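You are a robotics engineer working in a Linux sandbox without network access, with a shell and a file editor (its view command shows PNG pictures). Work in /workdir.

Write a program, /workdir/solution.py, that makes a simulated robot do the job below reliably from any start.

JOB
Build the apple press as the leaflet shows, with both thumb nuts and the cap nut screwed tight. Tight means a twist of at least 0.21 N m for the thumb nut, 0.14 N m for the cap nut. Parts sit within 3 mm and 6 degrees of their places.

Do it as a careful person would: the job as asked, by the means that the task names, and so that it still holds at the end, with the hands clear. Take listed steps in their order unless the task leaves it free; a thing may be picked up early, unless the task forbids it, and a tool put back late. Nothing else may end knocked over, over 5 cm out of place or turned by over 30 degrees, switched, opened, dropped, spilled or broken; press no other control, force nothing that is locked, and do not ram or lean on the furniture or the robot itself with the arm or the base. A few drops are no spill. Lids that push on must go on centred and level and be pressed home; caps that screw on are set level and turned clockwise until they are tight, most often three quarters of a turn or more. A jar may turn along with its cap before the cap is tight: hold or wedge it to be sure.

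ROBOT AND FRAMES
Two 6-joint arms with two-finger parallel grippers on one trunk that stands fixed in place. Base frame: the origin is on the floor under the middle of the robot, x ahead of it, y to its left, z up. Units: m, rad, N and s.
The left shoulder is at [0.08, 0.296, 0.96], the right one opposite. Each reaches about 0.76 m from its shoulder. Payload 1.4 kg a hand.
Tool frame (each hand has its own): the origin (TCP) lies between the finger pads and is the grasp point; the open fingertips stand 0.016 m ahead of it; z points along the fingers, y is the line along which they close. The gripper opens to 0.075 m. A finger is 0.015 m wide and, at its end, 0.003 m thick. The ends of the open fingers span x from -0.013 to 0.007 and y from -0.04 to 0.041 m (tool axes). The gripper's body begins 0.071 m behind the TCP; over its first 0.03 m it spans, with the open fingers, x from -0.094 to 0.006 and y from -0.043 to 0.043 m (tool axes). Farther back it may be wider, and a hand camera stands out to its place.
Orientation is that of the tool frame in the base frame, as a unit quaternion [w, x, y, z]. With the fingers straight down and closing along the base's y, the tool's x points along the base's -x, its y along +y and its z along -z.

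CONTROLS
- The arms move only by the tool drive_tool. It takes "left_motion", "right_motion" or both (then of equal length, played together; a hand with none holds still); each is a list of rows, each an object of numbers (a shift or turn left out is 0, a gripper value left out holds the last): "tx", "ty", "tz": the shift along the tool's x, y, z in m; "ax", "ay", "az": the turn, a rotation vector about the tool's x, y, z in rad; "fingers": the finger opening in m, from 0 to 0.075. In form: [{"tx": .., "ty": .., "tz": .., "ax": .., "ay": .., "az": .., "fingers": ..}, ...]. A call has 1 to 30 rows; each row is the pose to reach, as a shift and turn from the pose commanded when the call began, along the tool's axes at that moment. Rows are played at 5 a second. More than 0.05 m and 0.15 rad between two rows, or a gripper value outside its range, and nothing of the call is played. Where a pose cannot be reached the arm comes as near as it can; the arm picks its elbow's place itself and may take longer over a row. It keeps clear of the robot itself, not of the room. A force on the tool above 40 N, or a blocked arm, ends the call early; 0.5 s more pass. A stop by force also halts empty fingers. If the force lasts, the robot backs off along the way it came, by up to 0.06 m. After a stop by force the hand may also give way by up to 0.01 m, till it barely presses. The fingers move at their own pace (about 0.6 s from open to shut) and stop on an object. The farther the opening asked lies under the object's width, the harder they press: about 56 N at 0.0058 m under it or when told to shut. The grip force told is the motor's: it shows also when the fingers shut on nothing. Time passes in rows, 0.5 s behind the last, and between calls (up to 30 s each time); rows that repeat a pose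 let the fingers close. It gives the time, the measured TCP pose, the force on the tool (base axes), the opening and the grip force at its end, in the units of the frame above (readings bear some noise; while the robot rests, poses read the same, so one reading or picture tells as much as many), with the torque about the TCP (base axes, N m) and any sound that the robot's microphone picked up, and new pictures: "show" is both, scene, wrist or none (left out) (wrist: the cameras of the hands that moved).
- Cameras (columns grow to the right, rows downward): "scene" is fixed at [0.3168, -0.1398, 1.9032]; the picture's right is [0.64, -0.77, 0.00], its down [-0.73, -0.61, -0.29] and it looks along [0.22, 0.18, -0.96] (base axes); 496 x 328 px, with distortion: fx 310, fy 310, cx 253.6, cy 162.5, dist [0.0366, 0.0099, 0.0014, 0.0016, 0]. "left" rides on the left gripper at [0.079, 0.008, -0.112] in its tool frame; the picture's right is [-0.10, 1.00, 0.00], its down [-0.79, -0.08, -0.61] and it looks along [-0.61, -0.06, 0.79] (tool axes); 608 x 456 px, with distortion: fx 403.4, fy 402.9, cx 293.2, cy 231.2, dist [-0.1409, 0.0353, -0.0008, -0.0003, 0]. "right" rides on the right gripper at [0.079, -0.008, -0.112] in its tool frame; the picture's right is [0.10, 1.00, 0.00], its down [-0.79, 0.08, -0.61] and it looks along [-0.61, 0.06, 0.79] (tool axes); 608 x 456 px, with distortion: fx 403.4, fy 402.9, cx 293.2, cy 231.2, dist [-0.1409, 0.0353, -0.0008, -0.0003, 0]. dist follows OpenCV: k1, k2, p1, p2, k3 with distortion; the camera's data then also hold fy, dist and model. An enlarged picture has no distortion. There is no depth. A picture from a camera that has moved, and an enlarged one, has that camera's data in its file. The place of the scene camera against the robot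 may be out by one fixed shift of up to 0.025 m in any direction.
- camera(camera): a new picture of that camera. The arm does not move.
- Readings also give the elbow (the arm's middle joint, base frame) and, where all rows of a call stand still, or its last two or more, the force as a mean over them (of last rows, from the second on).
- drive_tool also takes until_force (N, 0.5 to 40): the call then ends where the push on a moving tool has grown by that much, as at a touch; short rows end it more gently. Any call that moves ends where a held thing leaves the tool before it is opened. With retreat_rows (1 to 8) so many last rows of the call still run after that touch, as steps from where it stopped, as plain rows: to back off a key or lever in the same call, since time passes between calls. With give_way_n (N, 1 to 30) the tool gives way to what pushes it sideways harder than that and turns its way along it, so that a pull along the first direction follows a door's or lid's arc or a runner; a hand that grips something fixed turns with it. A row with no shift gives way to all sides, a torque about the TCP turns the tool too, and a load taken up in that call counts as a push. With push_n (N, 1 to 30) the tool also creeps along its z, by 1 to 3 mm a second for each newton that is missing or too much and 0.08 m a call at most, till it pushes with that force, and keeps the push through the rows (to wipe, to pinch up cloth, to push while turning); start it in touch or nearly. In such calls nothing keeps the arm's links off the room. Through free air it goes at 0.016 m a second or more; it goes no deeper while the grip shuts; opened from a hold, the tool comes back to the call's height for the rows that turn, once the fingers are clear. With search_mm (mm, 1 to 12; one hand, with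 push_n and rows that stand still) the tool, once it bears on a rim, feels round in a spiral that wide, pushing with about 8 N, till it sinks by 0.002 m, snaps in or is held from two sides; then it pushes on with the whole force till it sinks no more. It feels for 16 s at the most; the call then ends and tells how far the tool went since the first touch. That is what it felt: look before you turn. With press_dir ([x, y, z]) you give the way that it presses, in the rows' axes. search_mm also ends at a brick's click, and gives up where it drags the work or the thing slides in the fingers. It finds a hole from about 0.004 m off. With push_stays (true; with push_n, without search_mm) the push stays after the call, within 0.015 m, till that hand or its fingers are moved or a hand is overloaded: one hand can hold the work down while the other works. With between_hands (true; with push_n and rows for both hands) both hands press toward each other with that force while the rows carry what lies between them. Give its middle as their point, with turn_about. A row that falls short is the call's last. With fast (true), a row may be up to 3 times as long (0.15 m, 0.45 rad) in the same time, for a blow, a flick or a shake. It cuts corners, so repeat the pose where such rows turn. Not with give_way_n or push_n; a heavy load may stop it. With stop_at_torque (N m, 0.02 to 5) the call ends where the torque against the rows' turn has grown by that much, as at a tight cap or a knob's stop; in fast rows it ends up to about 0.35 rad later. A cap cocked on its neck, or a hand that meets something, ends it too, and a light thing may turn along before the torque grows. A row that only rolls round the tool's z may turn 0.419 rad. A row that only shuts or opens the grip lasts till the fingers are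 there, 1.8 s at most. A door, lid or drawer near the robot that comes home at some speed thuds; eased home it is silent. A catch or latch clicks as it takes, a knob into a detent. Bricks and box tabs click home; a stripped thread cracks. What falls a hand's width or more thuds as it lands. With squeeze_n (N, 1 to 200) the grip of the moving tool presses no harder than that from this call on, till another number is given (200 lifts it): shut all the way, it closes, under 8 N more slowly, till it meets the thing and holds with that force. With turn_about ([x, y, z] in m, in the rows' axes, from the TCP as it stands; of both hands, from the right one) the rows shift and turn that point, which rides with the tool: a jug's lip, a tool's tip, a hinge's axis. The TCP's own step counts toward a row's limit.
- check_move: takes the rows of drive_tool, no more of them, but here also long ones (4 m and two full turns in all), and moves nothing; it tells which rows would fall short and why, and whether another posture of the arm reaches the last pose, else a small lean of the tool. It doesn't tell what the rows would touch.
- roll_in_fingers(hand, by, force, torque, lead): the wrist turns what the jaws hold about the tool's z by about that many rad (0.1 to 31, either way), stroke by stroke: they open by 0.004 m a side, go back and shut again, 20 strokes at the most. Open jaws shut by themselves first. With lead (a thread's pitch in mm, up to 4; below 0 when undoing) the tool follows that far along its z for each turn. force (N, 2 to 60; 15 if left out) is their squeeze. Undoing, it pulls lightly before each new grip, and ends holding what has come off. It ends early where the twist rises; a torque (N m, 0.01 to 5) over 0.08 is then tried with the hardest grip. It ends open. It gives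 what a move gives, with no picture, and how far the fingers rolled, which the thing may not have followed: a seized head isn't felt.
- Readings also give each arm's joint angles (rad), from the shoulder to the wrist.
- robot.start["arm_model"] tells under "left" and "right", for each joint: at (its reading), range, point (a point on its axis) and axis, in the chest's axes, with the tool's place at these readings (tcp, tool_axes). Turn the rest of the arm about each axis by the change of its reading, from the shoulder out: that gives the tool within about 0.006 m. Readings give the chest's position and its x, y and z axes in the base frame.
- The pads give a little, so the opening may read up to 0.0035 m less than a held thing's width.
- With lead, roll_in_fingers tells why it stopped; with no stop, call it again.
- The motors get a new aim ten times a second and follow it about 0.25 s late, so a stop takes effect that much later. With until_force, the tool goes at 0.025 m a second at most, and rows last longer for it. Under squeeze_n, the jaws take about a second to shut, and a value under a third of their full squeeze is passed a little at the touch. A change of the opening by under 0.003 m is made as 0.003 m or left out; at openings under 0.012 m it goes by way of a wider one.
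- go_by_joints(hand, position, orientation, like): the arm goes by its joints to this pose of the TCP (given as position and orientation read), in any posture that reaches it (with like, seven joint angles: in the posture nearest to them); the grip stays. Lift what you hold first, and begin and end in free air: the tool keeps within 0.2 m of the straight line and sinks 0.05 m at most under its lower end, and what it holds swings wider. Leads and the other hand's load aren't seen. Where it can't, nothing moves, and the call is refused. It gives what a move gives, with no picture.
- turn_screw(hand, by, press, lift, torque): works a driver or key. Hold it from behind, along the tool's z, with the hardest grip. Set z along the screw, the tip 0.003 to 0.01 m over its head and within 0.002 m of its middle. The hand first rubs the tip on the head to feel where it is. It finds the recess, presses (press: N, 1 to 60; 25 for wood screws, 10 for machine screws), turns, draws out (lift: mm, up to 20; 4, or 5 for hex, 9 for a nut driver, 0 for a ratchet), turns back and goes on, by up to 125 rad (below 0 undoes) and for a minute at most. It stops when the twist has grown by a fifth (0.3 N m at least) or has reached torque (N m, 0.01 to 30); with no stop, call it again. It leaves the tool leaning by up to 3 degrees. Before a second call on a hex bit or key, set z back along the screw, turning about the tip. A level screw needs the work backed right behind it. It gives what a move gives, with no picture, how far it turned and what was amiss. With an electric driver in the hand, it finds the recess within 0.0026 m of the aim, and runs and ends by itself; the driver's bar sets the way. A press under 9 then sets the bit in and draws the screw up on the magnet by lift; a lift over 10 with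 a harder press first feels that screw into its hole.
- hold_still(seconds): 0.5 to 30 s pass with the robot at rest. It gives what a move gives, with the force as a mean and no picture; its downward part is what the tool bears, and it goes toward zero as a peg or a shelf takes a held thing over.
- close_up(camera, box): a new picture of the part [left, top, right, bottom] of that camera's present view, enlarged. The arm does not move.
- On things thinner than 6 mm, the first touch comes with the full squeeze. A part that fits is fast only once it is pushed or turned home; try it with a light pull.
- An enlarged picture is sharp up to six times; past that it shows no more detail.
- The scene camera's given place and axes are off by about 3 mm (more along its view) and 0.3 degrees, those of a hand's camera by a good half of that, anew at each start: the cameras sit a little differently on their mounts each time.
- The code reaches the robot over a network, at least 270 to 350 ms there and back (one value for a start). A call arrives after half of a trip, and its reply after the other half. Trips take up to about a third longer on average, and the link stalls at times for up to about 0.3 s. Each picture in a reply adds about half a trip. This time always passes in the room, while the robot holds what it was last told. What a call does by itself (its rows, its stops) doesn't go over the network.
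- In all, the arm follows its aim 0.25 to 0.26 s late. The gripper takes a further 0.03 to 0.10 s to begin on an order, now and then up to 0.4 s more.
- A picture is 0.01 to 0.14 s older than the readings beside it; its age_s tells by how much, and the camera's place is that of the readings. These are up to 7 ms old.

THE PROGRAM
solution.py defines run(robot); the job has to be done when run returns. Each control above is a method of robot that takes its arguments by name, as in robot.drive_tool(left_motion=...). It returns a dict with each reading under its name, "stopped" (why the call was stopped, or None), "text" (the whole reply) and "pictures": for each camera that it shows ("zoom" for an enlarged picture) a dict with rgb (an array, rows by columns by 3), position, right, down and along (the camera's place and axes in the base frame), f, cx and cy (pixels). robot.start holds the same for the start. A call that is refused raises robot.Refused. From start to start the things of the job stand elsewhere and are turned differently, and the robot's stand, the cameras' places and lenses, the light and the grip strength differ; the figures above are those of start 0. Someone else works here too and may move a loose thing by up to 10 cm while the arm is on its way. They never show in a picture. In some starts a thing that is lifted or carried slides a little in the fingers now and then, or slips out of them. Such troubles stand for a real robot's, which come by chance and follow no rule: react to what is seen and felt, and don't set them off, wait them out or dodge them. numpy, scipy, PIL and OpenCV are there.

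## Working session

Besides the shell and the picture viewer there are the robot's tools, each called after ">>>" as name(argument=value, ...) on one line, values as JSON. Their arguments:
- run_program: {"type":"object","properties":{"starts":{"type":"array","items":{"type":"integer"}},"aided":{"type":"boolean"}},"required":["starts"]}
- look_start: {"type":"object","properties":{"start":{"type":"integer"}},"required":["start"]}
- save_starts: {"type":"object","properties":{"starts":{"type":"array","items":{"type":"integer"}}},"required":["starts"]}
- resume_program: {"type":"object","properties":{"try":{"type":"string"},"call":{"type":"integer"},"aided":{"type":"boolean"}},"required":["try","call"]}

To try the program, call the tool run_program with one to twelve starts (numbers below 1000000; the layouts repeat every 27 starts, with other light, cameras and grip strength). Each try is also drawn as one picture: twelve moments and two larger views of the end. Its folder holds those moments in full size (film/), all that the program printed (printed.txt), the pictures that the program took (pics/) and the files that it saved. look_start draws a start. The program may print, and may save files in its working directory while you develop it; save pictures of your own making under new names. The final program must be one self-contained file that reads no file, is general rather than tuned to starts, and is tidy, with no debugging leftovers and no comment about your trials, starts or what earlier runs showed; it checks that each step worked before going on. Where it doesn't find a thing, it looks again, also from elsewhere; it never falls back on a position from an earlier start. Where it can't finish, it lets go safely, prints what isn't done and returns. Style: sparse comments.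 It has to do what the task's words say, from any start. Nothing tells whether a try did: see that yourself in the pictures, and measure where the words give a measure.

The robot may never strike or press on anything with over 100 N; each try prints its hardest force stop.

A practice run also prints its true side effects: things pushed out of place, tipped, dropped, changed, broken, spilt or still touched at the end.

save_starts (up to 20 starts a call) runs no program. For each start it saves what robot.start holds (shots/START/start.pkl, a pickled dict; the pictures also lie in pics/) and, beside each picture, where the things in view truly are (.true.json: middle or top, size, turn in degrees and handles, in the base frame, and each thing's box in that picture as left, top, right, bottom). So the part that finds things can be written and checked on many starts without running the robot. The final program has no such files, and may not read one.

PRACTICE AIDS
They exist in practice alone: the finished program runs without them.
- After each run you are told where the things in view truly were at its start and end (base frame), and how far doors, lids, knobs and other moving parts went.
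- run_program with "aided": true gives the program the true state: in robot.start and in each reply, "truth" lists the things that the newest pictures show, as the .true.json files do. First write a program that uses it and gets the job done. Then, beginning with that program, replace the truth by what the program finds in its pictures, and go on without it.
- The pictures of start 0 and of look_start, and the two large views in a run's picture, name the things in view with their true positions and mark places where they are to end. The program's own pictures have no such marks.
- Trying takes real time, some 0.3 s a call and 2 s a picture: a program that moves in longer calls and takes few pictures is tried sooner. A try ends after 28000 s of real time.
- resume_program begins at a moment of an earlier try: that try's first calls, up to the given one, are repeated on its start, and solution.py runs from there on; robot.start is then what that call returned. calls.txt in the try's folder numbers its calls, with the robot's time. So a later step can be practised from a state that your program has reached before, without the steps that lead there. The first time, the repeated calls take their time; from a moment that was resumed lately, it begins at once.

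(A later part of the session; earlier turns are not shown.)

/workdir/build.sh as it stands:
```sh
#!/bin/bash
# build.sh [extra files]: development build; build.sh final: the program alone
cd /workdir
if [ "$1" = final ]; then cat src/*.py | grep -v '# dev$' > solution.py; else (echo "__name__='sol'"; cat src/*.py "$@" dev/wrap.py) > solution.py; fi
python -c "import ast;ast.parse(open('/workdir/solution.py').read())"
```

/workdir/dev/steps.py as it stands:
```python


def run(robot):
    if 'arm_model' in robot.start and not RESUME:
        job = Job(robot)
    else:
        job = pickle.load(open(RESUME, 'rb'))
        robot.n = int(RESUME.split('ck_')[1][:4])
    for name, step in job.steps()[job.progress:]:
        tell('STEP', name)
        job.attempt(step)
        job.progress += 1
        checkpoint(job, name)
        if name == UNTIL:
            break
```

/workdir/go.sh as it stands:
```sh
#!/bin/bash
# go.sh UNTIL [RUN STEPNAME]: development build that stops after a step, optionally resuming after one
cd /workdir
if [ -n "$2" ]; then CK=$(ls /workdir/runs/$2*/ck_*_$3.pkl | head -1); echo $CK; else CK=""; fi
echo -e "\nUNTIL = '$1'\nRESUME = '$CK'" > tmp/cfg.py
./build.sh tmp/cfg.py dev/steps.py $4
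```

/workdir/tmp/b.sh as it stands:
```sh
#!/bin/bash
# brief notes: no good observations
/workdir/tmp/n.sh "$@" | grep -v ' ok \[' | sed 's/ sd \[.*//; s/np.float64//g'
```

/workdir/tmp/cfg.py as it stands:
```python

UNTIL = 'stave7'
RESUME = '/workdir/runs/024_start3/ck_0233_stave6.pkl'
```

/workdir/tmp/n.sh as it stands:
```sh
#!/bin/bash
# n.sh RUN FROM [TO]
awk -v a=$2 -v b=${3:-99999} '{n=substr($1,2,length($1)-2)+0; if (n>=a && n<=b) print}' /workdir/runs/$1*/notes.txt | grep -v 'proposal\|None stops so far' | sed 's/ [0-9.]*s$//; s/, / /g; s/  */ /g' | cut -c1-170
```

View /workdir/tmp/s.png

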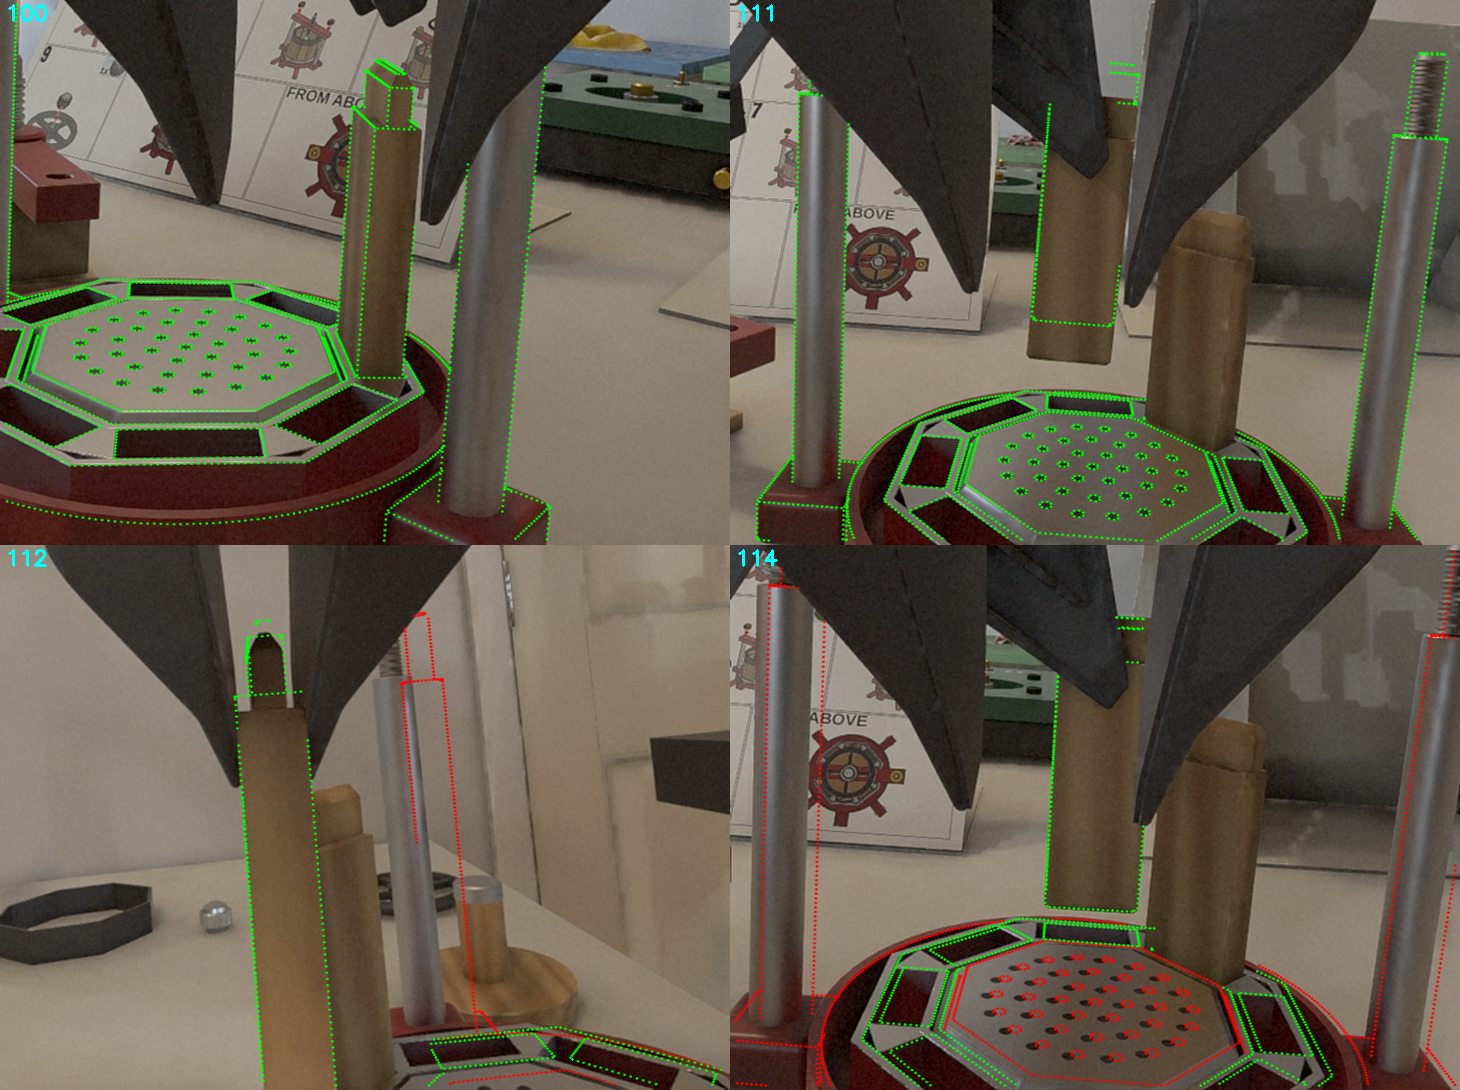

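View /workdir/runs/024_start3/film.png

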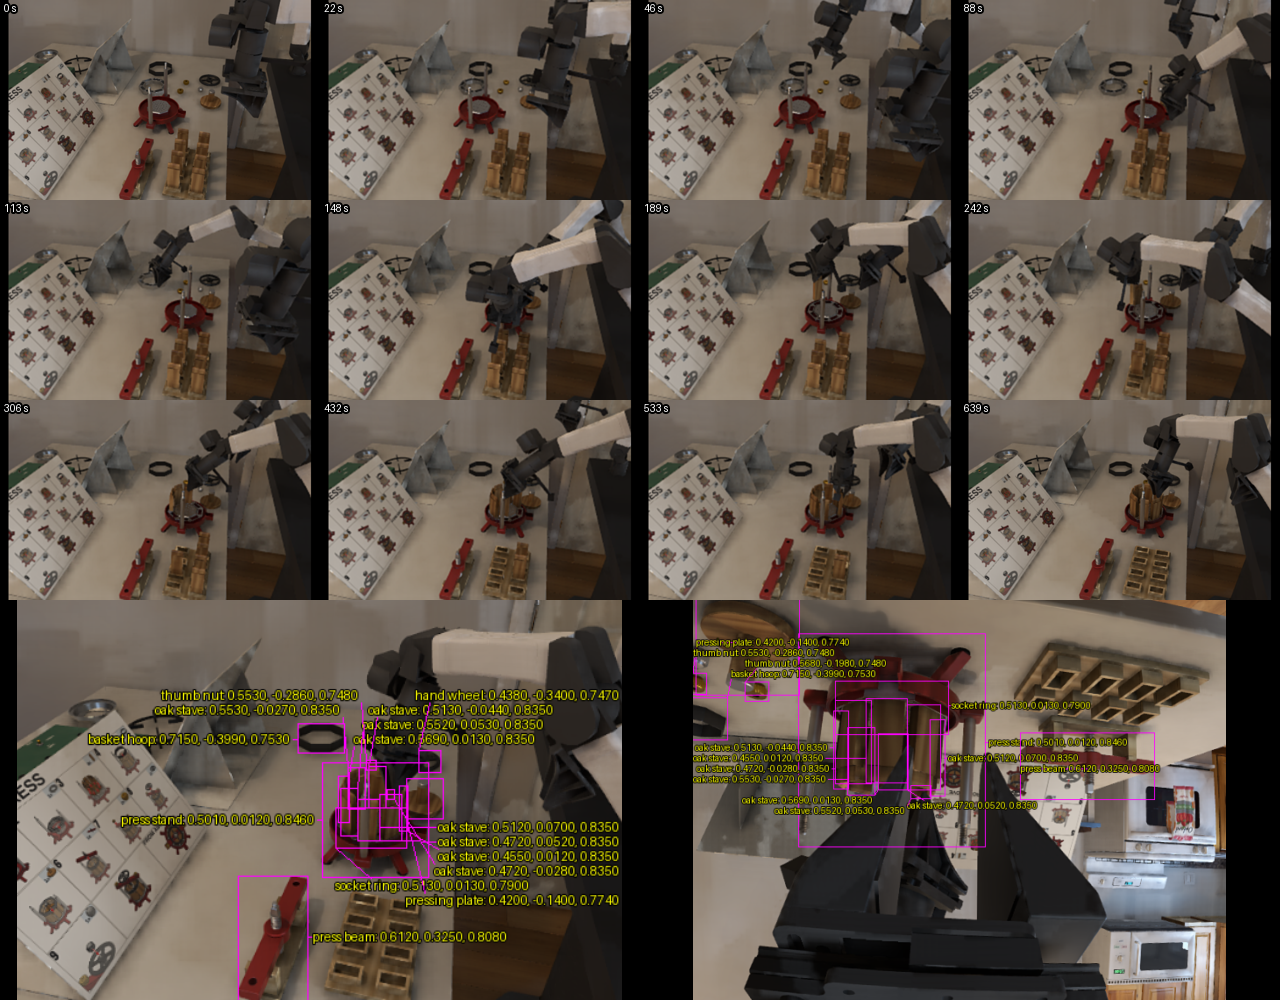

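```bash
cd /workdir; ls runs/024_start3 runs/024_start3/film; tmp/b.sh 024_start3 60 200 | grep -v 'see '
```

```text
runs/024_start3:
calls.txt
ck_0032_look.pkl
ck_0044_stand.pkl
ck_0069_ring.pkl
ck_0114_stave1.pkl
ck_0138_stave2.pkl
ck_0161_stave3.pkl
ck_0185_stave4.pkl
ck_0208_stave5.pkl
ck_0233_stave6.pkl
ck_0294_stave7.pkl
ck_0357_stave8.pkl
film
film.png
log.pkl
notes.txt
pics
printed.txt
seen.pkl
solution.py

runs/024_start3/film:
00_0s.png
01_22s.png
02_46s.png
03_88s.png
04_113s.png
05_148s.png
06_189s.png
07_242s.png
08_306s.png
09_432s.png
10_533s.png
11_639s.png
[60] 130s crept to 24.4 0.0 [0.4 -1.1 25.8 -0.2 0.1 0.3] [1.7 0.4 1.6]
[62] 130s error [0.2 -0.8 25.3 -0.2 0.0 0.4]
[63] 134s crept to 16.4 1.5 [-0.1 0.0 14.3 -0.0 -0.0 0.5] [-0.4 0.0 2.4]
[64] 135s lowered to 13.0 0.0 [0.7 -0.7 15.5 -0.3 -0.4 -0.2] [-6.1 -6.7 -0.1]
[69] 140s error [0.6 -0.1 -0.1 -0.1 -0.0 -0.2]
[69] 140s STEP stave1
[69] 140s plan stave cost 3.9 pitch 40 width 34.8 [0. 0. 0.093]
[74] 154s reach miss [-1.3 0.4 0.5] [0.3 0.1 -0.1]
[75] 156s closed 34.2 of 34.8 57.1
[78] 170s stand by -0.68 [(1.52) (1.45) (1.42) (1.41)]
[81] 174s error [6.6 7.5 41.7 0.9 -0.4 0.9]
[84] 178s error [0.6 3.3 36.2 0.4 -0.6 0.3]
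[85] 181s crept to 22.8 0.0 [2.3 0.9 27.0 0.5 -1.2 0.0] [10.2 -4.5 0.2]
[87] 181s error [2.7 -0.6 29.0 0.5 -1.3 -0.1]
[88] 185s crept to 14.8 1.5 [-1.6 -1.6 20.0 0.6 -1.5 -0.1] [2.9 -3.0 0.4]
[90] 185s error [-2.2 -1.3 20.7 0.6 -1.5 -0.1]
[94] 191s error [-0.6 2.1 30.7 -0.2 0.2 -0.1]
[95] 194s crept to 22.8 0.0 [0.6 -1.0 22.8 -0.2 -0.0 -0.4] [0.3 1.2 2.1]
[97] 194s error [0.9 -2.4 22.4 -0.2 0.0 -0.4]
[98] 198s crept to 14.8 1.5 [2.1 -1.8 18.9 -0.3 -0.3 -0.5] [5.1 -2.5 8.8]
[100] 198s error [2.1 -2.1 19.8 -0.5 -0.4 -0.3]
[104] 204s error [-2.7 1.9 26.0 -0.2 0.5 -0.0]
[105] 207s crept to 22.8 0.0 [1.5 0.2 23.4 -0.1 0.3 -0.3] [-11.4 7.5 -2.1]
[107] 207s error [1.7 -0.4 23.2 -0.1 0.3 -0.3]
[108] 210s crept to 14.8 1.5 [-0.3 -0.9 13.3 -0.2 0.5 -0.4] [11.0 -6.7 1.6]
[109] 213s lowered to 0.0 6 [-1.5 -0.6 -1.9 -0.0 0.3 -0.2] [6.8 -3.9 4.0]
[114] 218s error [-0.5 -0.9 0.1 0.1 -0.1 -0.2]
[114] 218s STEP stave2
[114] 218s plan stave cost 5.4 pitch 55 width 14.0 [0. 0. 0.087]
[119] 231s reach miss [-0.4 0.6 0.9] [-0.2 -0.3 -0.2]
[120] 232s closed 13.0 of 14.0 57.0
[122] 242s stand by 0.79 [(1.42) (1.31) (1.25) (1.16)]
[125] 244s error [3.4 -7.8 56.9 -0.5 0.2 0.2]
[128] 248s error [6.4 -2.3 23.1 -0.0 -1.7 -0.2]
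[129] 252s crept to 22.8 0.0 [-1.4 1.0 23.3 0.1 -1.3 -0.3] [-8.2 3.4 0.3]
[131] 252s error [-1.2 1.6 23.3 0.1 -1.3 -0.2]
[132] 255s crept to 14.8 1.5 [0.6 1.0 13.8 0.1 -1.3 -0.3] [12.9 -3.4 0.2]
[133] 258s lowered to 0.0 6 [-0.0 -2.8 -2.4 -0.5 0.1 0.3] [12.7 -0.6 6.0]
[138] 264s error [0.7 -0.7 0.3 0.0 0.0 0.5]
[138] 264s STEP stave3
[138] 264s plan stave cost 3.7 pitch 48 width 14.0 [0. 0. 0.087]
[141] 275s reach miss [-0.4 -1.6 0.3] [-0.0 0.3 -0.2]
[142] 276s closed 13.0 of 14.0 56.7
[145] 289s stand by -0.64 [(1.4) (1.32) (1.16) (1.04)]
[148] 293s error [-11.5 -1.6 39.5 -0.8 0.7 -0.0]
[151] 297s error [-3.4 3.1 28.6 -0.1 0.0 0.3]
[152] 300s crept to 22.8 0.0 [-0.1 -0.7 22.6 -0.1 0.1 -0.2] [0.9 0.1 3.8]
[154] 300s error [-0.2 -3.4 22.1 -0.5 0.3 -0.4]
[155] 304s crept to 14.8 1.5 [0.3 -0.5 12.1 -0.8 0.6 -0.3] [-7.3 7.0 -1.1]
[156] 306s lowered to 0.0 6 [-0.4 -1.7 -1.9 -0.4 -0.1 0.0] [2.9 -3.4 3.5]
[161] 312s error [-0.4 -0.2 -0.4 0.1 -0.0 0.3]
[161] 312s STEP stave4
[161] 312s plan stave cost 3.0 pitch 32 width 14.0 [0. 0. 0.087]
[166] 324s reach miss [-1. -0. 0.8] [-0.1 -0.2 0.1]
[167] 325s closed 13.0 of 14.0 57.1
[169] 331s stand by -0.61 [(1.63) (1.56) (1.53) (1.47)]
[172] 334s error [-2.3 2.5 44.6 0.3 -0.1 -0.2]
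[175] 338s error [-2.0 -1.5 32.5 0.0 -0.0 0.1]
[176] 342s crept to 22.8 0.0 [-0.2 0.2 23.6 0.3 0.1 -0.2] [1.1 0.7 2.8]
[178] 342s error [0.3 0.0 23.9 0.2 0.1 -0.2]
[179] 345s crept to 14.8 1.5 [0.6 -0.8 11.2 -0.1 -0.0 -0.2] [1.3 0.3 2.4]
[180] 347s lowered to 0.0 6 [-0.0 -1.7 -1.5 -0.5 -0.0 0.1] [2.6 -0.8 9.4]
[185] 353s error [0.6 -0.1 0.1 -0.1 0.0 0.1]
[185] 353s STEP stave5
[185] 353s plan stave cost 4.3 pitch 25 width 14.0 [0. 0. 0.087]
[188] 363s reach miss [0.2 0.7 2.2] [0.0 0.3 -0.2]
[189] 364s closed 13.0 of 14.0 57.0
[192] 374s stand by -0.62 [(1.63) (1.52) (1.46) (1.44)]
[195] 378s error [-3.2 -5.9 44.4 0.3 0.4 0.2]
[198] 382s error [-2.6 2.1 32.0 0.3 0.1 -0.2]
[199] 385s crept to 22.8 0.0 [-1.1 -0.3 22.8 0.4 0.1 -0.3] [12.0 -7.6 0.9]
```

```bash
cd /workdir; ./go.sh beam 024_start3 stave8; cat dev/off.py | head -60
```

```text
/workdir/runs/024_start3/ck_0357_stave8.pkl
# offline helpers: exec this after building
import glob, os, json, sys
__name__ = 'sol'
exec(compile(open('/workdir/solution.py').read(), '/workdir/solution.py', 'exec'))
def rundir(run): return sorted(glob.glob(f'/workdir/runs/{run}*'))[0]
def unpack(r):
    r = dict(r)
    if 'pictures' in r: r['pictures'] = {c: {**p, 'rgb': cv2.imdecode(p['rgb'], 1)} for c, p in r['pictures'].items()}
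    return r
class Done(BaseException): pass
class Fake:
    fake = True
    class Refused(Exception): pass
    def __init__(self, run, stop=10**9):
        self.L, self.M = pickle.load(open(rundir(run) + '/log.pkl', 'rb')); self.start = unpack(self.L[0][2]); self.i = 0; self.stop = stop
    def __getattr__(self, name):
        def call(**kw):
            self.i += 1
            if self.i >= len(self.L) or self.i > self.stop: raise Done()
            n, _, r, _ = self.L[self.i]
            if (n in ('camera', 'close_up')) != (name in ('camera', 'close_up')): print('DIVERGED at', self.i, n, name); raise Done()
            if 'refused' in r: raise self.Refused(r['refused'])
            r = unpack(r)
            if r.get('pictures'): p = list(r['pictures'].values())[0]; r['pictures'] = {k: p for k in ('zoom', 'left', 'right', 'scene')}
            return r
        return call
def replay(run_, stop=10**9):
    try: run(Fake(run_, stop))
    except Done: pass
def canvas(view, sc=1.0, gam=0.7):
    im = (255 * (view.rgb[:, :, ::-1] / 255.) ** gam).astype(np.uint8)
    return cv2.resize(im, None, fx=sc, fy=sc, interpolation=cv2.INTER_CUBIC if sc >= 1 else cv2.INTER_AREA)
def draw(im, m, sc=1.0, col=(0, 255, 0), T=None):
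    if not hasattr(m, 'P'): return im
    for u in m.view.pixels(apply(m.T if T is None else T, m.P)): cv2.circle(im, tuple(np.round(((u + .5) * sc - .5) * 16).astype(int)), 11, col, -1, cv2.LINE_AA, 4)
    return im
def sheet(I, cols, name='tmp/s.png'):
    H = max(i.shape[0] for i in I); W = max(i.shape[1] for i in I)
    I = [cv2.copyMakeBorder(i, 0, H - i.shape[0], 0, W - i.shape[1], 0) for i in I]
    while len(I) % cols: I.append(I[0] * 0)
    cv2.imwrite('/workdir/' + name, np.vstack([np.hstack(I[i:i + cols]) for i in range(0, len(I), cols)]))
def truth_of(s):
    T = {}
    for c in ('scene', 'left', 'right'):
        for t in json.load(open(f'/workdir/shots/{s % 27}/pics/000_{c}.true.json'))['things']: T.setdefault(t['name'], set()).add((*t['centre'], t['yaw']))
    return T
class Shot:
    def __init__(self, s): self.start = pickle.load(open(f'/workdir/shots/{s}/start.pkl', 'rb'))
import inspect, io, contextlib
def views_of(run_):
    """replays a run; gives {call: (view, camera pose, hand shape, hand pose)} and the world"""
    V = {}; W = []; old = Eyes.shoot
    def shoot(self, camera, *a, **k):
        v = old(self, camera, *a, **k); W[:] = [self.world]
        arm = camera.parent; v.T = camera.T.copy(); v.hand = [(arm.hand.shape, arm.T.copy())] if arm else []; V[_m.ROBOT.n] = v
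        return v
    Eyes.shoot = shoot
    global HOOK
    def HOOK(w, v, b, m): v.T = v.camera.T.copy()
    with contextlib.redirect_stdout(io.StringIO()): replay(run_)
```

>>> resume_program(try="024_start3", call=357, aided=true)

```text
start 3: the program ran to its end; ended at 795 s after 75 calls; force stops 0; side effects: none; picture: runs/027_start3/film.png
truly, at the start (base frame, m): press stand middle [0.612, 0.012, 0.846], turned -94.0 degrees; socket ring middle [0.707, -0.209, 0.75], turned -93.0 degrees; oak stave middle [0.428, 0.347, 0.805], turned -91.0 degrees; oak stave middle [0.498, 0.346, 0.805], turned -91.0 degrees; oak stave middle [0.427, 0.297, 0.805], turned -91.0 degrees; oak stave middle [0.497, 0.296, 0.805], turned -91.0 degrees; oak stave middle [0.496, 0.246, 0.805], turned -91.0 degrees; oak stave middle [0.426, 0.247, 0.805], turned -91.0 degrees; oak stave middle [0.425, 0.197, 0.805], turned -91.0 degrees; oak stave middle [0.495, 0.196, 0.805], turned -91.0 degrees; basket hoop middle [0.715, -0.399, 0.753], turned -78.0 degrees; pressing plate middle [0.42, -0.14, 0.774], turned -97.0 degrees; press beam middle [0.612, 0.325, 0.808], turned -92.0 degrees; hand wheel middle [0.438, -0.34, 0.747], turned -70.0 degrees; thumb nut middle [0.568, -0.198, 0.748], turned -73.0 degrees; thumb nut middle [0.553, -0.286, 0.748], turned -76.0 degrees
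truly, at the end (base frame, m): press stand middle [0.501, 0.012, 0.846], turned -90.0 degrees; socket ring middle [0.512, 0.013, 0.79], turned -90.0 degrees; oak stave middle [0.512, 0.068, 0.835], turned -90.0 degrees; oak stave middle [0.569, 0.013, 0.835], turned -179.0 degrees; oak stave middle [0.472, 0.052, 0.835], turned -44.0 degrees; oak stave middle [0.552, 0.052, 0.835], turned -135.0 degrees; oak stave middle [0.513, -0.044, 0.835], turned -89.0 degrees; oak stave middle [0.454, 0.012, 0.835], turned -180.0 degrees; oak stave middle [0.471, -0.029, 0.835], turned -135.0 degrees; oak stave middle [0.553, -0.027, 0.835], turned -45.0 degrees; basket hoop middle [0.511, 0.01, 0.887], turned -45.0 degrees; pressing plate middle [0.51, 0.011, 0.835], turned -95.0 degrees; press beam middle [0.513, 0.012, 0.943], turned -89.0 degrees; hand wheel middle [0.438, -0.34, 0.747], turned -70.0 degrees; thumb nut middle [0.568, -0.198, 0.748], turned -73.0 degrees; thumb nut middle [0.553, -0.286, 0.748], turned -76.0 degrees
[357] 0s STEP hoop
[382] 692s STEP plate
[409] 748s STEP beam
```

```bash
cd /workdir; tmp/n.sh 027_start3 357 | cut -c1-150
```

```text
[357] 0s STEP hoop
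[357] 0s plan hoop cost 2.1 pitch 40 width 2.8 [-0.044 -0.044 0.025]
[360] 652s see right f581 hoop: n=598 q=0.78 s=1.8 ok [0.6 1.0 0.6 -0.2 -0.1 0.2]
[362] 655s see right f561 hoop: n=622 q=0.76 s=1.7 ok [-0.5 -1.8 0.0 -0.1 0.0 -0.1]
[363] 658s reach miss [ 0.1 -0.3 1. ] [-0.1 -0.2 -0.1]
[364] 659s closed 2.3 of 2.8 57.0
[366] 667s stand by -0.61 [np.float64(1.12) np.float64(1.01) np.float64(0.97) np.float64(0.92)]
[368] 672s see left f1027 stand: n=141 q=0.76 s=1.6 ok [-0.5 -0.2 0.6 -0.0 -0.1 0.1]
[368] 672s see left f1027 stave: n=75 q=0.70 s=1.5 ok [-0.1 0.2 0.2 -0.0 0.0 -0.0]
[368] 672s see left f1027 stave: n=137 q=0.76 s=2.5 ok [0.2 0.3 -0.1 -0.0 0.0 -0.1]
[368] 672s see left f1027 stave: n=169 q=0.65 s=1.0 ok [-0.0 0.1 -0.1 0.0 -0.1 0.0]
[368] 672s see left f1027 stave: n=34 q=0.65 s=0.8 ok [0.1 0.0 -0.2 -0.0 -0.0 -0.0]
[368] 672s see left f1027 stave: n=31 q=0.73 s=1.2 ok [0.1 0.2 -0.2 -0.1 -0.0 -0.1]
[368] 672s see left f1027 stave: n=103 q=0.73 s=2.1 ok [0.2 0.1 -0.2 -0.0 0.1 -0.0]
[368] 672s see left f1027 stave: n=129 q=0.73 s=1.9 ok [0.2 -0.4 0.0 -0.1 -0.1 -0.0]
[368] 672s see left f1027 stave: n=101 q=0.73 s=2.7 ok [0.2 0.4 -0.3 -0.1 0.1 -0.1]
[368] 672s see left f1027 ring: n=17 q=0.76 s=0.2 ok [-0.0 -0.0 -0.0 0.0 0.0 0.0]
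[368] 672s see left f1027 hoop: n=339 q=0.82 s=1.6 ok [0.1 1.7 -2.8 -0.6 0.6 -0.2]
[369] 672s see right f577 stand: n=87 q=0.76 s=1.6 ok [-0.1 1.9 1.5 0.2 0.1 -0.1]
[369] 672s see right f577 stave: n=23 q=0.84 s=2.2 ok [0.0 -0.4 -0.3 0.1 -0.1 0.1]
[369] 672s see right f577 stave: n=60 q=0.67 s=2.1 ok [0.2 -0.0 -0.2 0.1 0.0 -0.0]
[369] 672s see right f577 stave: n=104 q=0.62 s=0.9 ok [-0.0 -0.0 -0.0 0.1 -0.0 -0.0]
[369] 672s see right f577 stave: n=75 q=0.72 s=6.4 BAD [-0.1 0.4 -0.5 -0.3 -0.1 -0.3]
[369] 672s see right f577 stave: n=91 q=0.67 s=0.9 ok [0.0 -0.1 -0.2 -0.0 0.0 -0.0]
[369] 672s see right f577 stave: n=106 q=0.82 s=2.1 ok [0.2 -0.2 -0.0 -0.0 0.1 -0.1]
[369] 672s see right f577 ring: n=21 q=0.85 s=1.3 ok [-0.1 0.1 -0.1 0.0 0.0 0.0]
[369] 672s see right f577 hoop: n=299 q=0.81 s=2.1 ok [0.1 0.3 0.6 0.0 -0.0 0.2]
[369] 672s error [-6.0 -2.3 30.5 -0.6 1.7 0.1] sd [0.108 0.111 0.104 0.062 0.062 0.133]
[371] 676s see left f1050 stand: n=69 q=0.79 s=1.5 ok [-0.0 -0.3 0.0 -0.0 -0.0 0.0]
[371] 676s see left f1050 stave: n=85 q=0.71 s=1.0 ok [-0.0 0.1 0.1 0.0 0.0 -0.0]
[371] 676s see left f1050 stave: n=152 q=0.76 s=0.9 ok [-0.0 0.1 0.1 0.0 0.0 -0.1]
[371] 676s see left f1050 stave: n=114 q=0.75 s=0.9 ok [-0.0 0.0 0.1 0.0 -0.0 0.0]
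[371] 676s see left f1050 stave: n=66 q=0.79 s=0.5 ok [-0.0 -0.0 0.0 -0.0 0.0 0.0]
[371] 676s see left f1050 stave: n=43 q=0.76 s=1.0 ok [0.0 0.0 -0.1 -0.0 0.0 -0.1]
[371] 676s see left f1050 stave: n=85 q=0.77 s=1.2 ok [0.1 -0.0 -0.0 -0.0 0.0 -0.1]
[371] 676s see left f1050 stave: n=142 q=0.80 s=1.0 ok [-0.0 0.0 0.1 -0.0 -0.0 -0.0]
[371] 676s see left f1050 stave: n=126 q=0.76 s=1.2 ok [-0.1 0.0 -0.1 -0.0 0.0 -0.1]
[371] 676s see left f1050 ring: n=14 q=0.79 s=0.2 ok [-0.0 -0.0 -0.0 -0.0 0.0 -0.0]
[371] 676s see left f1050 hoop: n=340 q=0.82 s=0.9 ok [0.4 -1.2 0.1 -0.1 0.0 -0.3]
[372] 676s see right f577 stand: n=95 q=0.77 s=2.1 ok [-0.5 0.8 0.6 0.1 0.0 0.0]
[372] 676s see right f577 stave: n=26 q=0.78 s=3.9 ok [-0.1 -0.9 0.5 0.0 -0.1 0.1]
[372] 676s see right f577 stave: n=75 q=0.73 s=0.7 ok [0.0 -0.1 0.0 -0.0 -0.0 -0.0]
[372] 676s see right f577 stave: n=103 q=0.59 s=1.6 ok [0.0 -0.1 0.1 0.0 -0.0 0.0]
[372] 676s see right f577 stave: n=78 q=0.66 s=5.6 ok [-0.1 0.1 -0.3 -0.3 -0.1 -0.1]
[372] 676s see right f577 stave: n=93 q=0.68 s=0.8 ok [0.1 -0.1 0.1 -0.0 -0.0 -0.0]
[372] 676s see right f577 stave: n=100 q=0.81 s=1.2 ok [-0.1 0.1 -0.0 0.0 0.1 0.0]
[372] 676s see right f577 hoop: n=299 q=0.80 s=3.9 ok [-0.2 0.3 -0.7 0.1 0.1 0.1]
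[372] 676s error [-4.9 -4.0 24.5 0.1 1.0 -0.0] sd [0.099 0.102 0.099 0.062 0.06 0.128]
[373] 680s crept to 18.5 0.0 [-0.9 -2.0 15.5 0.1 1.1 0.3] [-7.9 -5.9 -3.1]
[374] 680s see left f1034 stand: n=82 q=0.72 s=1.1 ok [-0.2 -0.1 0.0 0.0 0.0 0.0]
[374] 680s see left f1034 stave: n=71 q=0.76 s=0.8 ok [0.0 -0.0 0.0 -0.1 -0.0 -0.0]
[374] 680s see left f1034 stave: n=119 q=0.81 s=1.0 ok [-0.1 -0.0 0.0 0.0 0.0 -0.1]
[374] 680s see left f1034 stave: n=102 q=0.78 s=0.5 ok [-0.0 0.0 0.0 -0.0 -0.0 -0.0]
[374] 680s see left f1034 stave: n=96 q=0.79 s=0.4 ok [-0.0 -0.0 0.0 -0.0 0.0 0.0]
[374] 680s see left f1034 stave: n=54 q=0.60 s=0.3 ok [0.0 -0.0 0.0 -0.0 -0.0 -0.0]
[374] 680s see left f1034 stave: n=52 q=0.33 s=0.3 BAD [0.0 0.0 0.0 -0.0 -0.0 0.0]
[374] 680s see left f1034 stave: n=155 q=0.80 s=0.9 ok [-0.0 0.0 0.1 -0.0 0.0 -0.0]
[374] 680s see left f1034 stave: n=139 q=0.78 s=0.9 ok [-0.1 0.0 0.0 -0.0 0.0 -0.1]
[374] 680s see left f1034 hoop: n=345 q=0.81 s=3.3 ok [-0.1 -0.5 0.8 0.1 -0.1 -0.0]
[375] 680s see right f577 stand: n=64 q=0.75 s=3.0 ok [0.7 0.2 -0.3 0.0 -0.1 0.0]
[375] 680s see right f577 stave: n=57 q=0.75 s=0.4 ok [0.0 -0.1 -0.0 -0.0 -0.0 0.0]
[375] 680s see right f577 stave: n=44 q=0.81 s=0.8 ok [-0.0 0.0 -0.1 -0.0 0.0 0.0]
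[375] 680s see right f577 stave: n=100 q=0.57 s=1.5 ok [0.1 0.1 -0.0 -0.0 0.0 0.0]
[375] 680s see right f577 stave: n=105 q=0.72 s=4.1 ok [-0.1 0.1 -0.2 -0.1 -0.0 -0.1]
[375] 680s see right f577 stave: n=113 q=0.25 s=0.6 BAD [0.0 -0.0 -0.0 0.0 -0.0 0.0]
[375] 680s see right f577 stave: n=88 q=0.85 s=0.9 ok [-0.1 0.0 0.0 -0.0 0.0 0.0]
[375] 680s see right f577 stave: n=38 q=0.77 s=1.1 ok [-0.0 -0.0 0.1 0.0 0.0 0.0]
[375] 680s see right f577 hoop: n=300 q=0.66 s=2.5 ok [0.0 -0.1 0.1 -0.0 -0.0 -0.0]
[375] 680s error [-0.0 -1.9 16.5 0.2 1.0 0.2] sd [0.091 0.087 0.095 0.051 0.049 0.095]
[376] 684s crept to 10.5 1.5 [3.3 -2.4 12.3 0.0 0.2 0.3] [-1.0 -1.5 3.7]
[377] 686s lowered to 1.0 8 [-4.9 -0.4 -4.1 -0.1 1.2 0.0] [7.1 4.0 5.8]
[381] 692s see left f997 stand: n=121 q=0.72 s=4.7 ok [0.1 0.8 0.8 0.1 -0.0 0.0]
[381] 692s see left f997 stave: n=30 q=0.75 s=0.9 ok [0.1 -0.1 -0.0 -0.0 -0.0 -0.0]
[381] 692s see left f997 stave: n=62 q=0.84 s=2.8 ok [0.2 0.2 0.0 0.1 -0.0 0.0]
[381] 692s see left f997 stave: n=129 q=0.71 s=1.8 ok [-0.1 -0.0 0.1 -0.0 -0.0 0.0]
[381] 692s see left f997 stave: n=126 q=0.80 s=0.7 ok [-0.0 -0.0 0.0 -0.0 0.0 0.0]
[381] 692s see left f997 stave: n=64 q=0.66 s=2.2 ok [-0.0 0.1 -0.2 0.0 0.0 -0.1]
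[381] 692s see left f997 stave: n=57 q=0.35 s=3.6 BAD [0.3 0.1 0.1 0.0 -0.0 -0.1]
[381] 692s see left f997 stave: n=183 q=0.76 s=1.1 ok [0.0 -0.1 0.1 -0.0 -0.0 -0.0]
[381] 692s see left f997 stave: n=152 q=0.73 s=1.6 ok [-0.0 0.1 0.0 -0.0 -0.0 0.0]
[381] 692s see left f997 ring: n=42 q=0.86 s=0.7 ok [-0.0 -0.1 -0.0 -0.0 0.0 -0.0]
[381] 692s see left f997 hoop: n=299 q=0.81 s=4.1 ok [-2.4 0.3 0.7 0.3 -0.1 -0.1]
[382] 692s see right f593 stand: n=32 q=0.87 s=1.2 ok [-0.6 0.9 1.1 0.1 0.1 -0.0]
[382] 692s see right f593 stave: n=133 q=0.70 s=5.0 ok [-0.1 0.8 -1.2 -0.1 0.2 -0.2]
[382] 692s see right f593 stave: n=44 q=0.38 s=1.4 BAD [0.0 0.0 -0.2 -0.0 -0.0 -0.1]
[382] 692s see right f593 stave: n=169 q=0.76 s=3.7 ok [-0.3 -0.2 -0.1 0.1 0.1 0.1]
[382] 692s see right f593 stave: n=182 q=0.73 s=7.7 BAD [0.2 -0.8 -0.1 -0.2 0.0 0.1]
[382] 692s see right f593 stave: n=98 q=0.59 s=3.3 ok [0.4 -0.2 0.2 -0.0 -0.0 0.1]
[382] 692s see right f593 stave: n=121 q=0.75 s=1.4 ok [-0.1 -0.0 0.2 0.0 0.0 0.1]
[382] 692s see right f593 hoop: n=521 q=0.81 s=2.8 ok [-0.7 -1.0 -0.7 -0.1 -0.1 0.1]
[382] 692s error [-2.9 -0.6 -0.0 0.2 -0.1 0.0] sd [0.076 0.083 0.092 0.064 0.066 0.116]
[382] 692s STEP plate
[382] 692s plan plate cost 0.2 pitch 32 width 26.3 [0. 0. 0.062]
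[384] 699s see right f800 plate: n=283 q=0.80 s=2.2 ok [-1.1 1.9 -0.0 0.1 0.1 0.2]
[386] 702s see right f779 plate: n=319 q=0.79 s=1.4 ok [0.0 0.3 0.5 0.1 -0.1 0.0]
[387] 705s reach miss [ 1.8 -0.2 2.1] [0.0 -0.4 -0.0]
[388] 706s reach miss [2.1 0.5 1.3] [0.1 -0.7 -0.1]
[390] 709s closed 25.8 of 26.3 57.1
[393] 721s stand by -0.61 [np.float64(1.07) np.float64(1.02) np.float64(0.98) np.float64(0.92)]
[395] 725s see left f609 hoop: n=278 q=0.80 s=1.4 ok [-0.6 0.0 -0.0 -0.0 0.1 -0.1]
[395] 725s see left f609 stand: n=85 q=0.81 s=1.3 ok [-0.1 0.1 -0.1 0.0 0.1 -0.0]
[395] 725s see left f609 plate: n=196 q=0.79 s=0.5 ok [0.6 0.1 -0.9 -0.4 0.2 0.2]
[396] 725s see right f630 hoop: n=103 q=0.84 s=1.8 ok [-0.5 -1.1 0.6 -0.1 -0.0 -0.0]
[396] 725s see right f630 stand: n=132 q=0.80 s=1.5 ok [0.2 -0.1 0.4 0.1 -0.0 0.1]
[396] 725s see right f630 plate: n=364 q=0.82 s=2.8 ok [-0.5 0.8 0.3 0.4 0.0 0.4]
[396] 725s error [3.0 -4.5 118.0 -0.1 0.5 0.8] sd [0.12 0.123 0.161 0.089 0.1 1.945]
[398] 729s see left f623 hoop: n=264 q=0.81 s=1.1 ok [-0.1 0.1 -0.1 -0.0 0.0 -0.1]
[398] 729s see left f623 stand: n=88 q=0.78 s=1.2 ok [-0.1 -0.1 -0.1 -0.0 0.0 0.0]
[398] 729s see left f623 plate: n=202 q=0.81 s=0.6 ok [-0.1 -0.5 -0.0 -0.2 -0.0 0.0]
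[399] 729s see right f623 hoop: n=107 q=0.85 s=1.3 ok [0.0 -0.5 0.3 -0.1 -0.0 -0.0]
[399] 729s see right f623 stand: n=135 q=0.82 s=0.8 ok [0.1 -0.1 0.2 0.0 -0.0 0.0]
[399] 729s see right f623 plate: n=364 q=0.83 s=2.3 ok [0.1 0.3 -0.4 0.2 0.0 -0.1]
[399] 729s error [1.7 -1.8 115.9 0.4 -0.3 -0.0] sd [0.116 0.116 0.155 0.083 0.096 1.959]
[400] 733s crept to 105.0 0.0 [1.4 -0.9 107.2 0.6 -0.6 0.1] [11.3 7.9 1.9]
[401] 733s see left f653 hoop: n=266 q=0.81 s=1.0 ok [0.0 -0.1 0.2 -0.0 0.0 -0.0]
[401] 733s see left f653 stand: n=93 q=0.79 s=0.9 ok [-0.1 -0.1 -0.1 -0.0 0.0 0.0]
[401] 733s see left f653 plate: n=214 q=0.83 s=1.3 ok [-0.2 -0.5 -0.1 -0.1 0.0 -0.2]
[402] 733s see right f623 hoop: n=153 q=0.82 s=1.3 ok [-0.3 -0.4 -0.0 -0.0 0.0 -0.0]
[402] 733s see right f623 stand: n=136 q=0.81 s=1.5 ok [0.1 -0.1 0.2 0.0 -0.0 0.0]
[402] 733s see right f623 plate: n=359 q=0.82 s=1.3 ok [0.1 0.1 -0.1 0.1 -0.0 -0.1]
[402] 733s error [0.6 -0.9 107.1 0.6 -0.5 -0.3] sd [0.107 0.097 0.141 0.065 0.071 1.761]
[403] 736s crept to 97.0 1.5 [-5.4 -3.2 91.5 -0.2 0.6 -0.1] [8.9 4.9 0.3]
[404] 741s lowered to 12.0 0.0 [6.4 4.3 15.8 0.6 -1.3 0.1] [3.0 1.4 2.2]
[408] 748s see left f1228 hoop: n=260 q=0.79 s=3.3 ok [0.2 -0.4 0.7 -0.1 -0.0 -0.0]
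[408] 748s see left f1228 stand: n=41 q=0.82 s=0.7 ok [0.0 0.1 0.0 0.0 -0.0 -0.0]
[408] 748s see left f1228 plate: n=31 q=0.81 s=3.4 ok [-1.2 -1.2 1.2 0.5 -1.1 0.0]
[409] 748s see right f940 hoop: n=308 q=0.85 s=1.4 ok [-0.7 0.8 -1.3 0.1 0.2 0.0]
[409] 748s see right f940 stand: n=27 q=0.82 s=0.5 ok [-0.1 0.1 -0.1 -0.0 0.0 -0.0]
[409] 748s error [-1.2 -1.2 1.2 0.5 -1.1 0.0] sd [0.472 0.499 0.374 0.354 0.54 1. ]
[409] 748s STEP beam
[409] 748s plan beam cost 0.4 pitch 32 width 15.8 [0. 0. 0.034]
[411] 754s see left f403 beam: n=384 q=0.78 s=4.1 ok [4.6 0.8 1.3 0.1 -0.1 -0.3]
[412] 757s reach miss [-0.5 -0.6 -1.9] [-0.0 -0.1 -0.1]
[413] 758s closed 14.8 of 15.8 57.1
[416] 770s stand by -0.61 [np.float64(0.79) np.float64(0.66) np.float64(0.64) np.float64(0.62)]
[418] 774s see right f734 hoop: n=255 q=0.80 s=1.0 ok [-0.7 -1.0 -0.7 -0.0 0.1 -0.1]
[418] 774s see right f734 stand: n=155 q=0.81 s=0.6 ok [-0.1 0.1 -0.1 -0.0 0.0 -0.0]
[418] 774s see right f734 beam: n=454 q=0.79 s=1.8 ok [0.9 -3.1 -2.1 -0.5 0.1 -0.2]
[419] 774s see left f403 hoop: n=106 q=0.79 s=2.1 ok [0.0 -1.3 2.0 -0.3 -0.1 -0.0]
[419] 774s see left f403 stand: n=81 q=0.81 s=2.3 ok [0.5 0.4 -0.5 -0.0 -0.1 0.1]
[419] 774s see left f403 beam: n=496 q=0.76 s=3.6 ok [-0.2 -0.3 -0.8 -0.2 0.0 -0.0]
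[419] 774s error [0.6 6.0 42.0 -0.2 -0.2 -0.4] sd [0.137 0.171 0.161 0.184 0.062 0.112]
[421] 778s see right f736 hoop: n=256 q=0.80 s=1.9 ok [-0.3 -0.0 -0.4 -0.0 0.0 -0.0]
[421] 778s see right f736 stand: n=154 q=0.81 s=0.8 ok [-0.1 0.1 -0.1 -0.0 0.0 -0.0]
[421] 778s see right f736 beam: n=471 q=0.80 s=1.1 ok [-0.6 -0.5 0.1 0.1 0.1 0.4]
[422] 778s see left f403 hoop: n=107 q=0.79 s=1.3 ok [-0.4 0.0 0.5 -0.0 -0.0 -0.0]
[422] 778s see left f403 stand: n=71 q=0.83 s=1.8 ok [0.3 0.5 -0.1 0.0 -0.0 0.0]
[422] 778s see left f403 beam: n=496 q=0.77 s=2.3 ok [-0.1 -0.3 -0.0 -0.3 0.0 -0.2]
[422] 778s error [-3.7 2.4 33.9 -0.6 0.5 0.4] sd [0.125 0.162 0.153 0.182 0.06 0.106]
[423] 781s crept to 30.0 0.0 [-0.4 0.5 28.0 -0.8 0.6 0.0] [13.3 -7.6 1.3]
[424] 781s see right f723 hoop: n=283 q=0.81 s=1.3 ok [0.1 -0.2 0.1 -0.0 -0.0 -0.0]
[424] 781s see right f723 stand: n=145 q=0.81 s=0.7 ok [-0.1 0.1 -0.1 -0.0 0.0 -0.0]
[424] 781s see right f723 beam: n=471 q=0.79 s=1.1 ok [-0.0 -0.0 0.4 0.0 0.0 0.0]
[425] 781s see left f403 hoop: n=107 q=0.77 s=4.3 ok [0.1 -0.6 0.7 -0.2 -0.1 0.0]
[425] 781s see left f403 stand: n=67 q=0.82 s=2.1 ok [0.3 0.3 0.1 0.0 -0.0 0.0]
[425] 781s see left f403 beam: n=496 q=0.76 s=1.1 ok [-0.1 -0.1 0.1 -0.1 0.0 -0.0]
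[425] 781s error [-0.4 0.1 29.6 -0.8 0.6 -0.0] sd [0.114 0.137 0.143 0.133 0.048 0.082]
[426] 784s crept to 22.0 1.5 [-0.9 -0.5 14.9 -1.4 1.0 -0.0] [8.4 -3.3 -2.6]
[427] 788s lowered to 0.0 8 [-0.3 -1.4 -1.8 -0.3 0.2 0.1] [9.9 -5.1 6.9]
[431] 794s see right f730 hoop: n=240 q=0.84 s=1.8 ok [-0.0 -0.4 0.1 0.0 -0.0 -0.0]
[431] 794s see right f730 stand: n=119 q=0.83 s=1.0 ok [-0.1 0.1 -0.0 0.0 0.0 0.0]
[431] 794s see right f730 beam: n=502 q=0.80 s=0.9 ok [0.2 -0.3 0.0 0.6 0.2 0.3]
[432] 794s see left f403 hoop: n=35 q=0.81 s=0.4 ok [-0.1 0.2 -0.4 0.1 0.0 -0.0]
[432] 794s see left f403 stand: n=40 q=0.77 s=0.5 ok [-0.1 -0.0 0.1 0.0 0.0 -0.0]
[432] 794s see left f403 beam: n=311 q=0.78 s=2.0 ok [0.2 -0.3 0.4 -0.3 -0.1 -0.1]
[432] 794s error [0.4 -0.6 0.2 0.2 0.1 0.2] sd [0.099 0.145 0.115 0.176 0.064 0.095]
```

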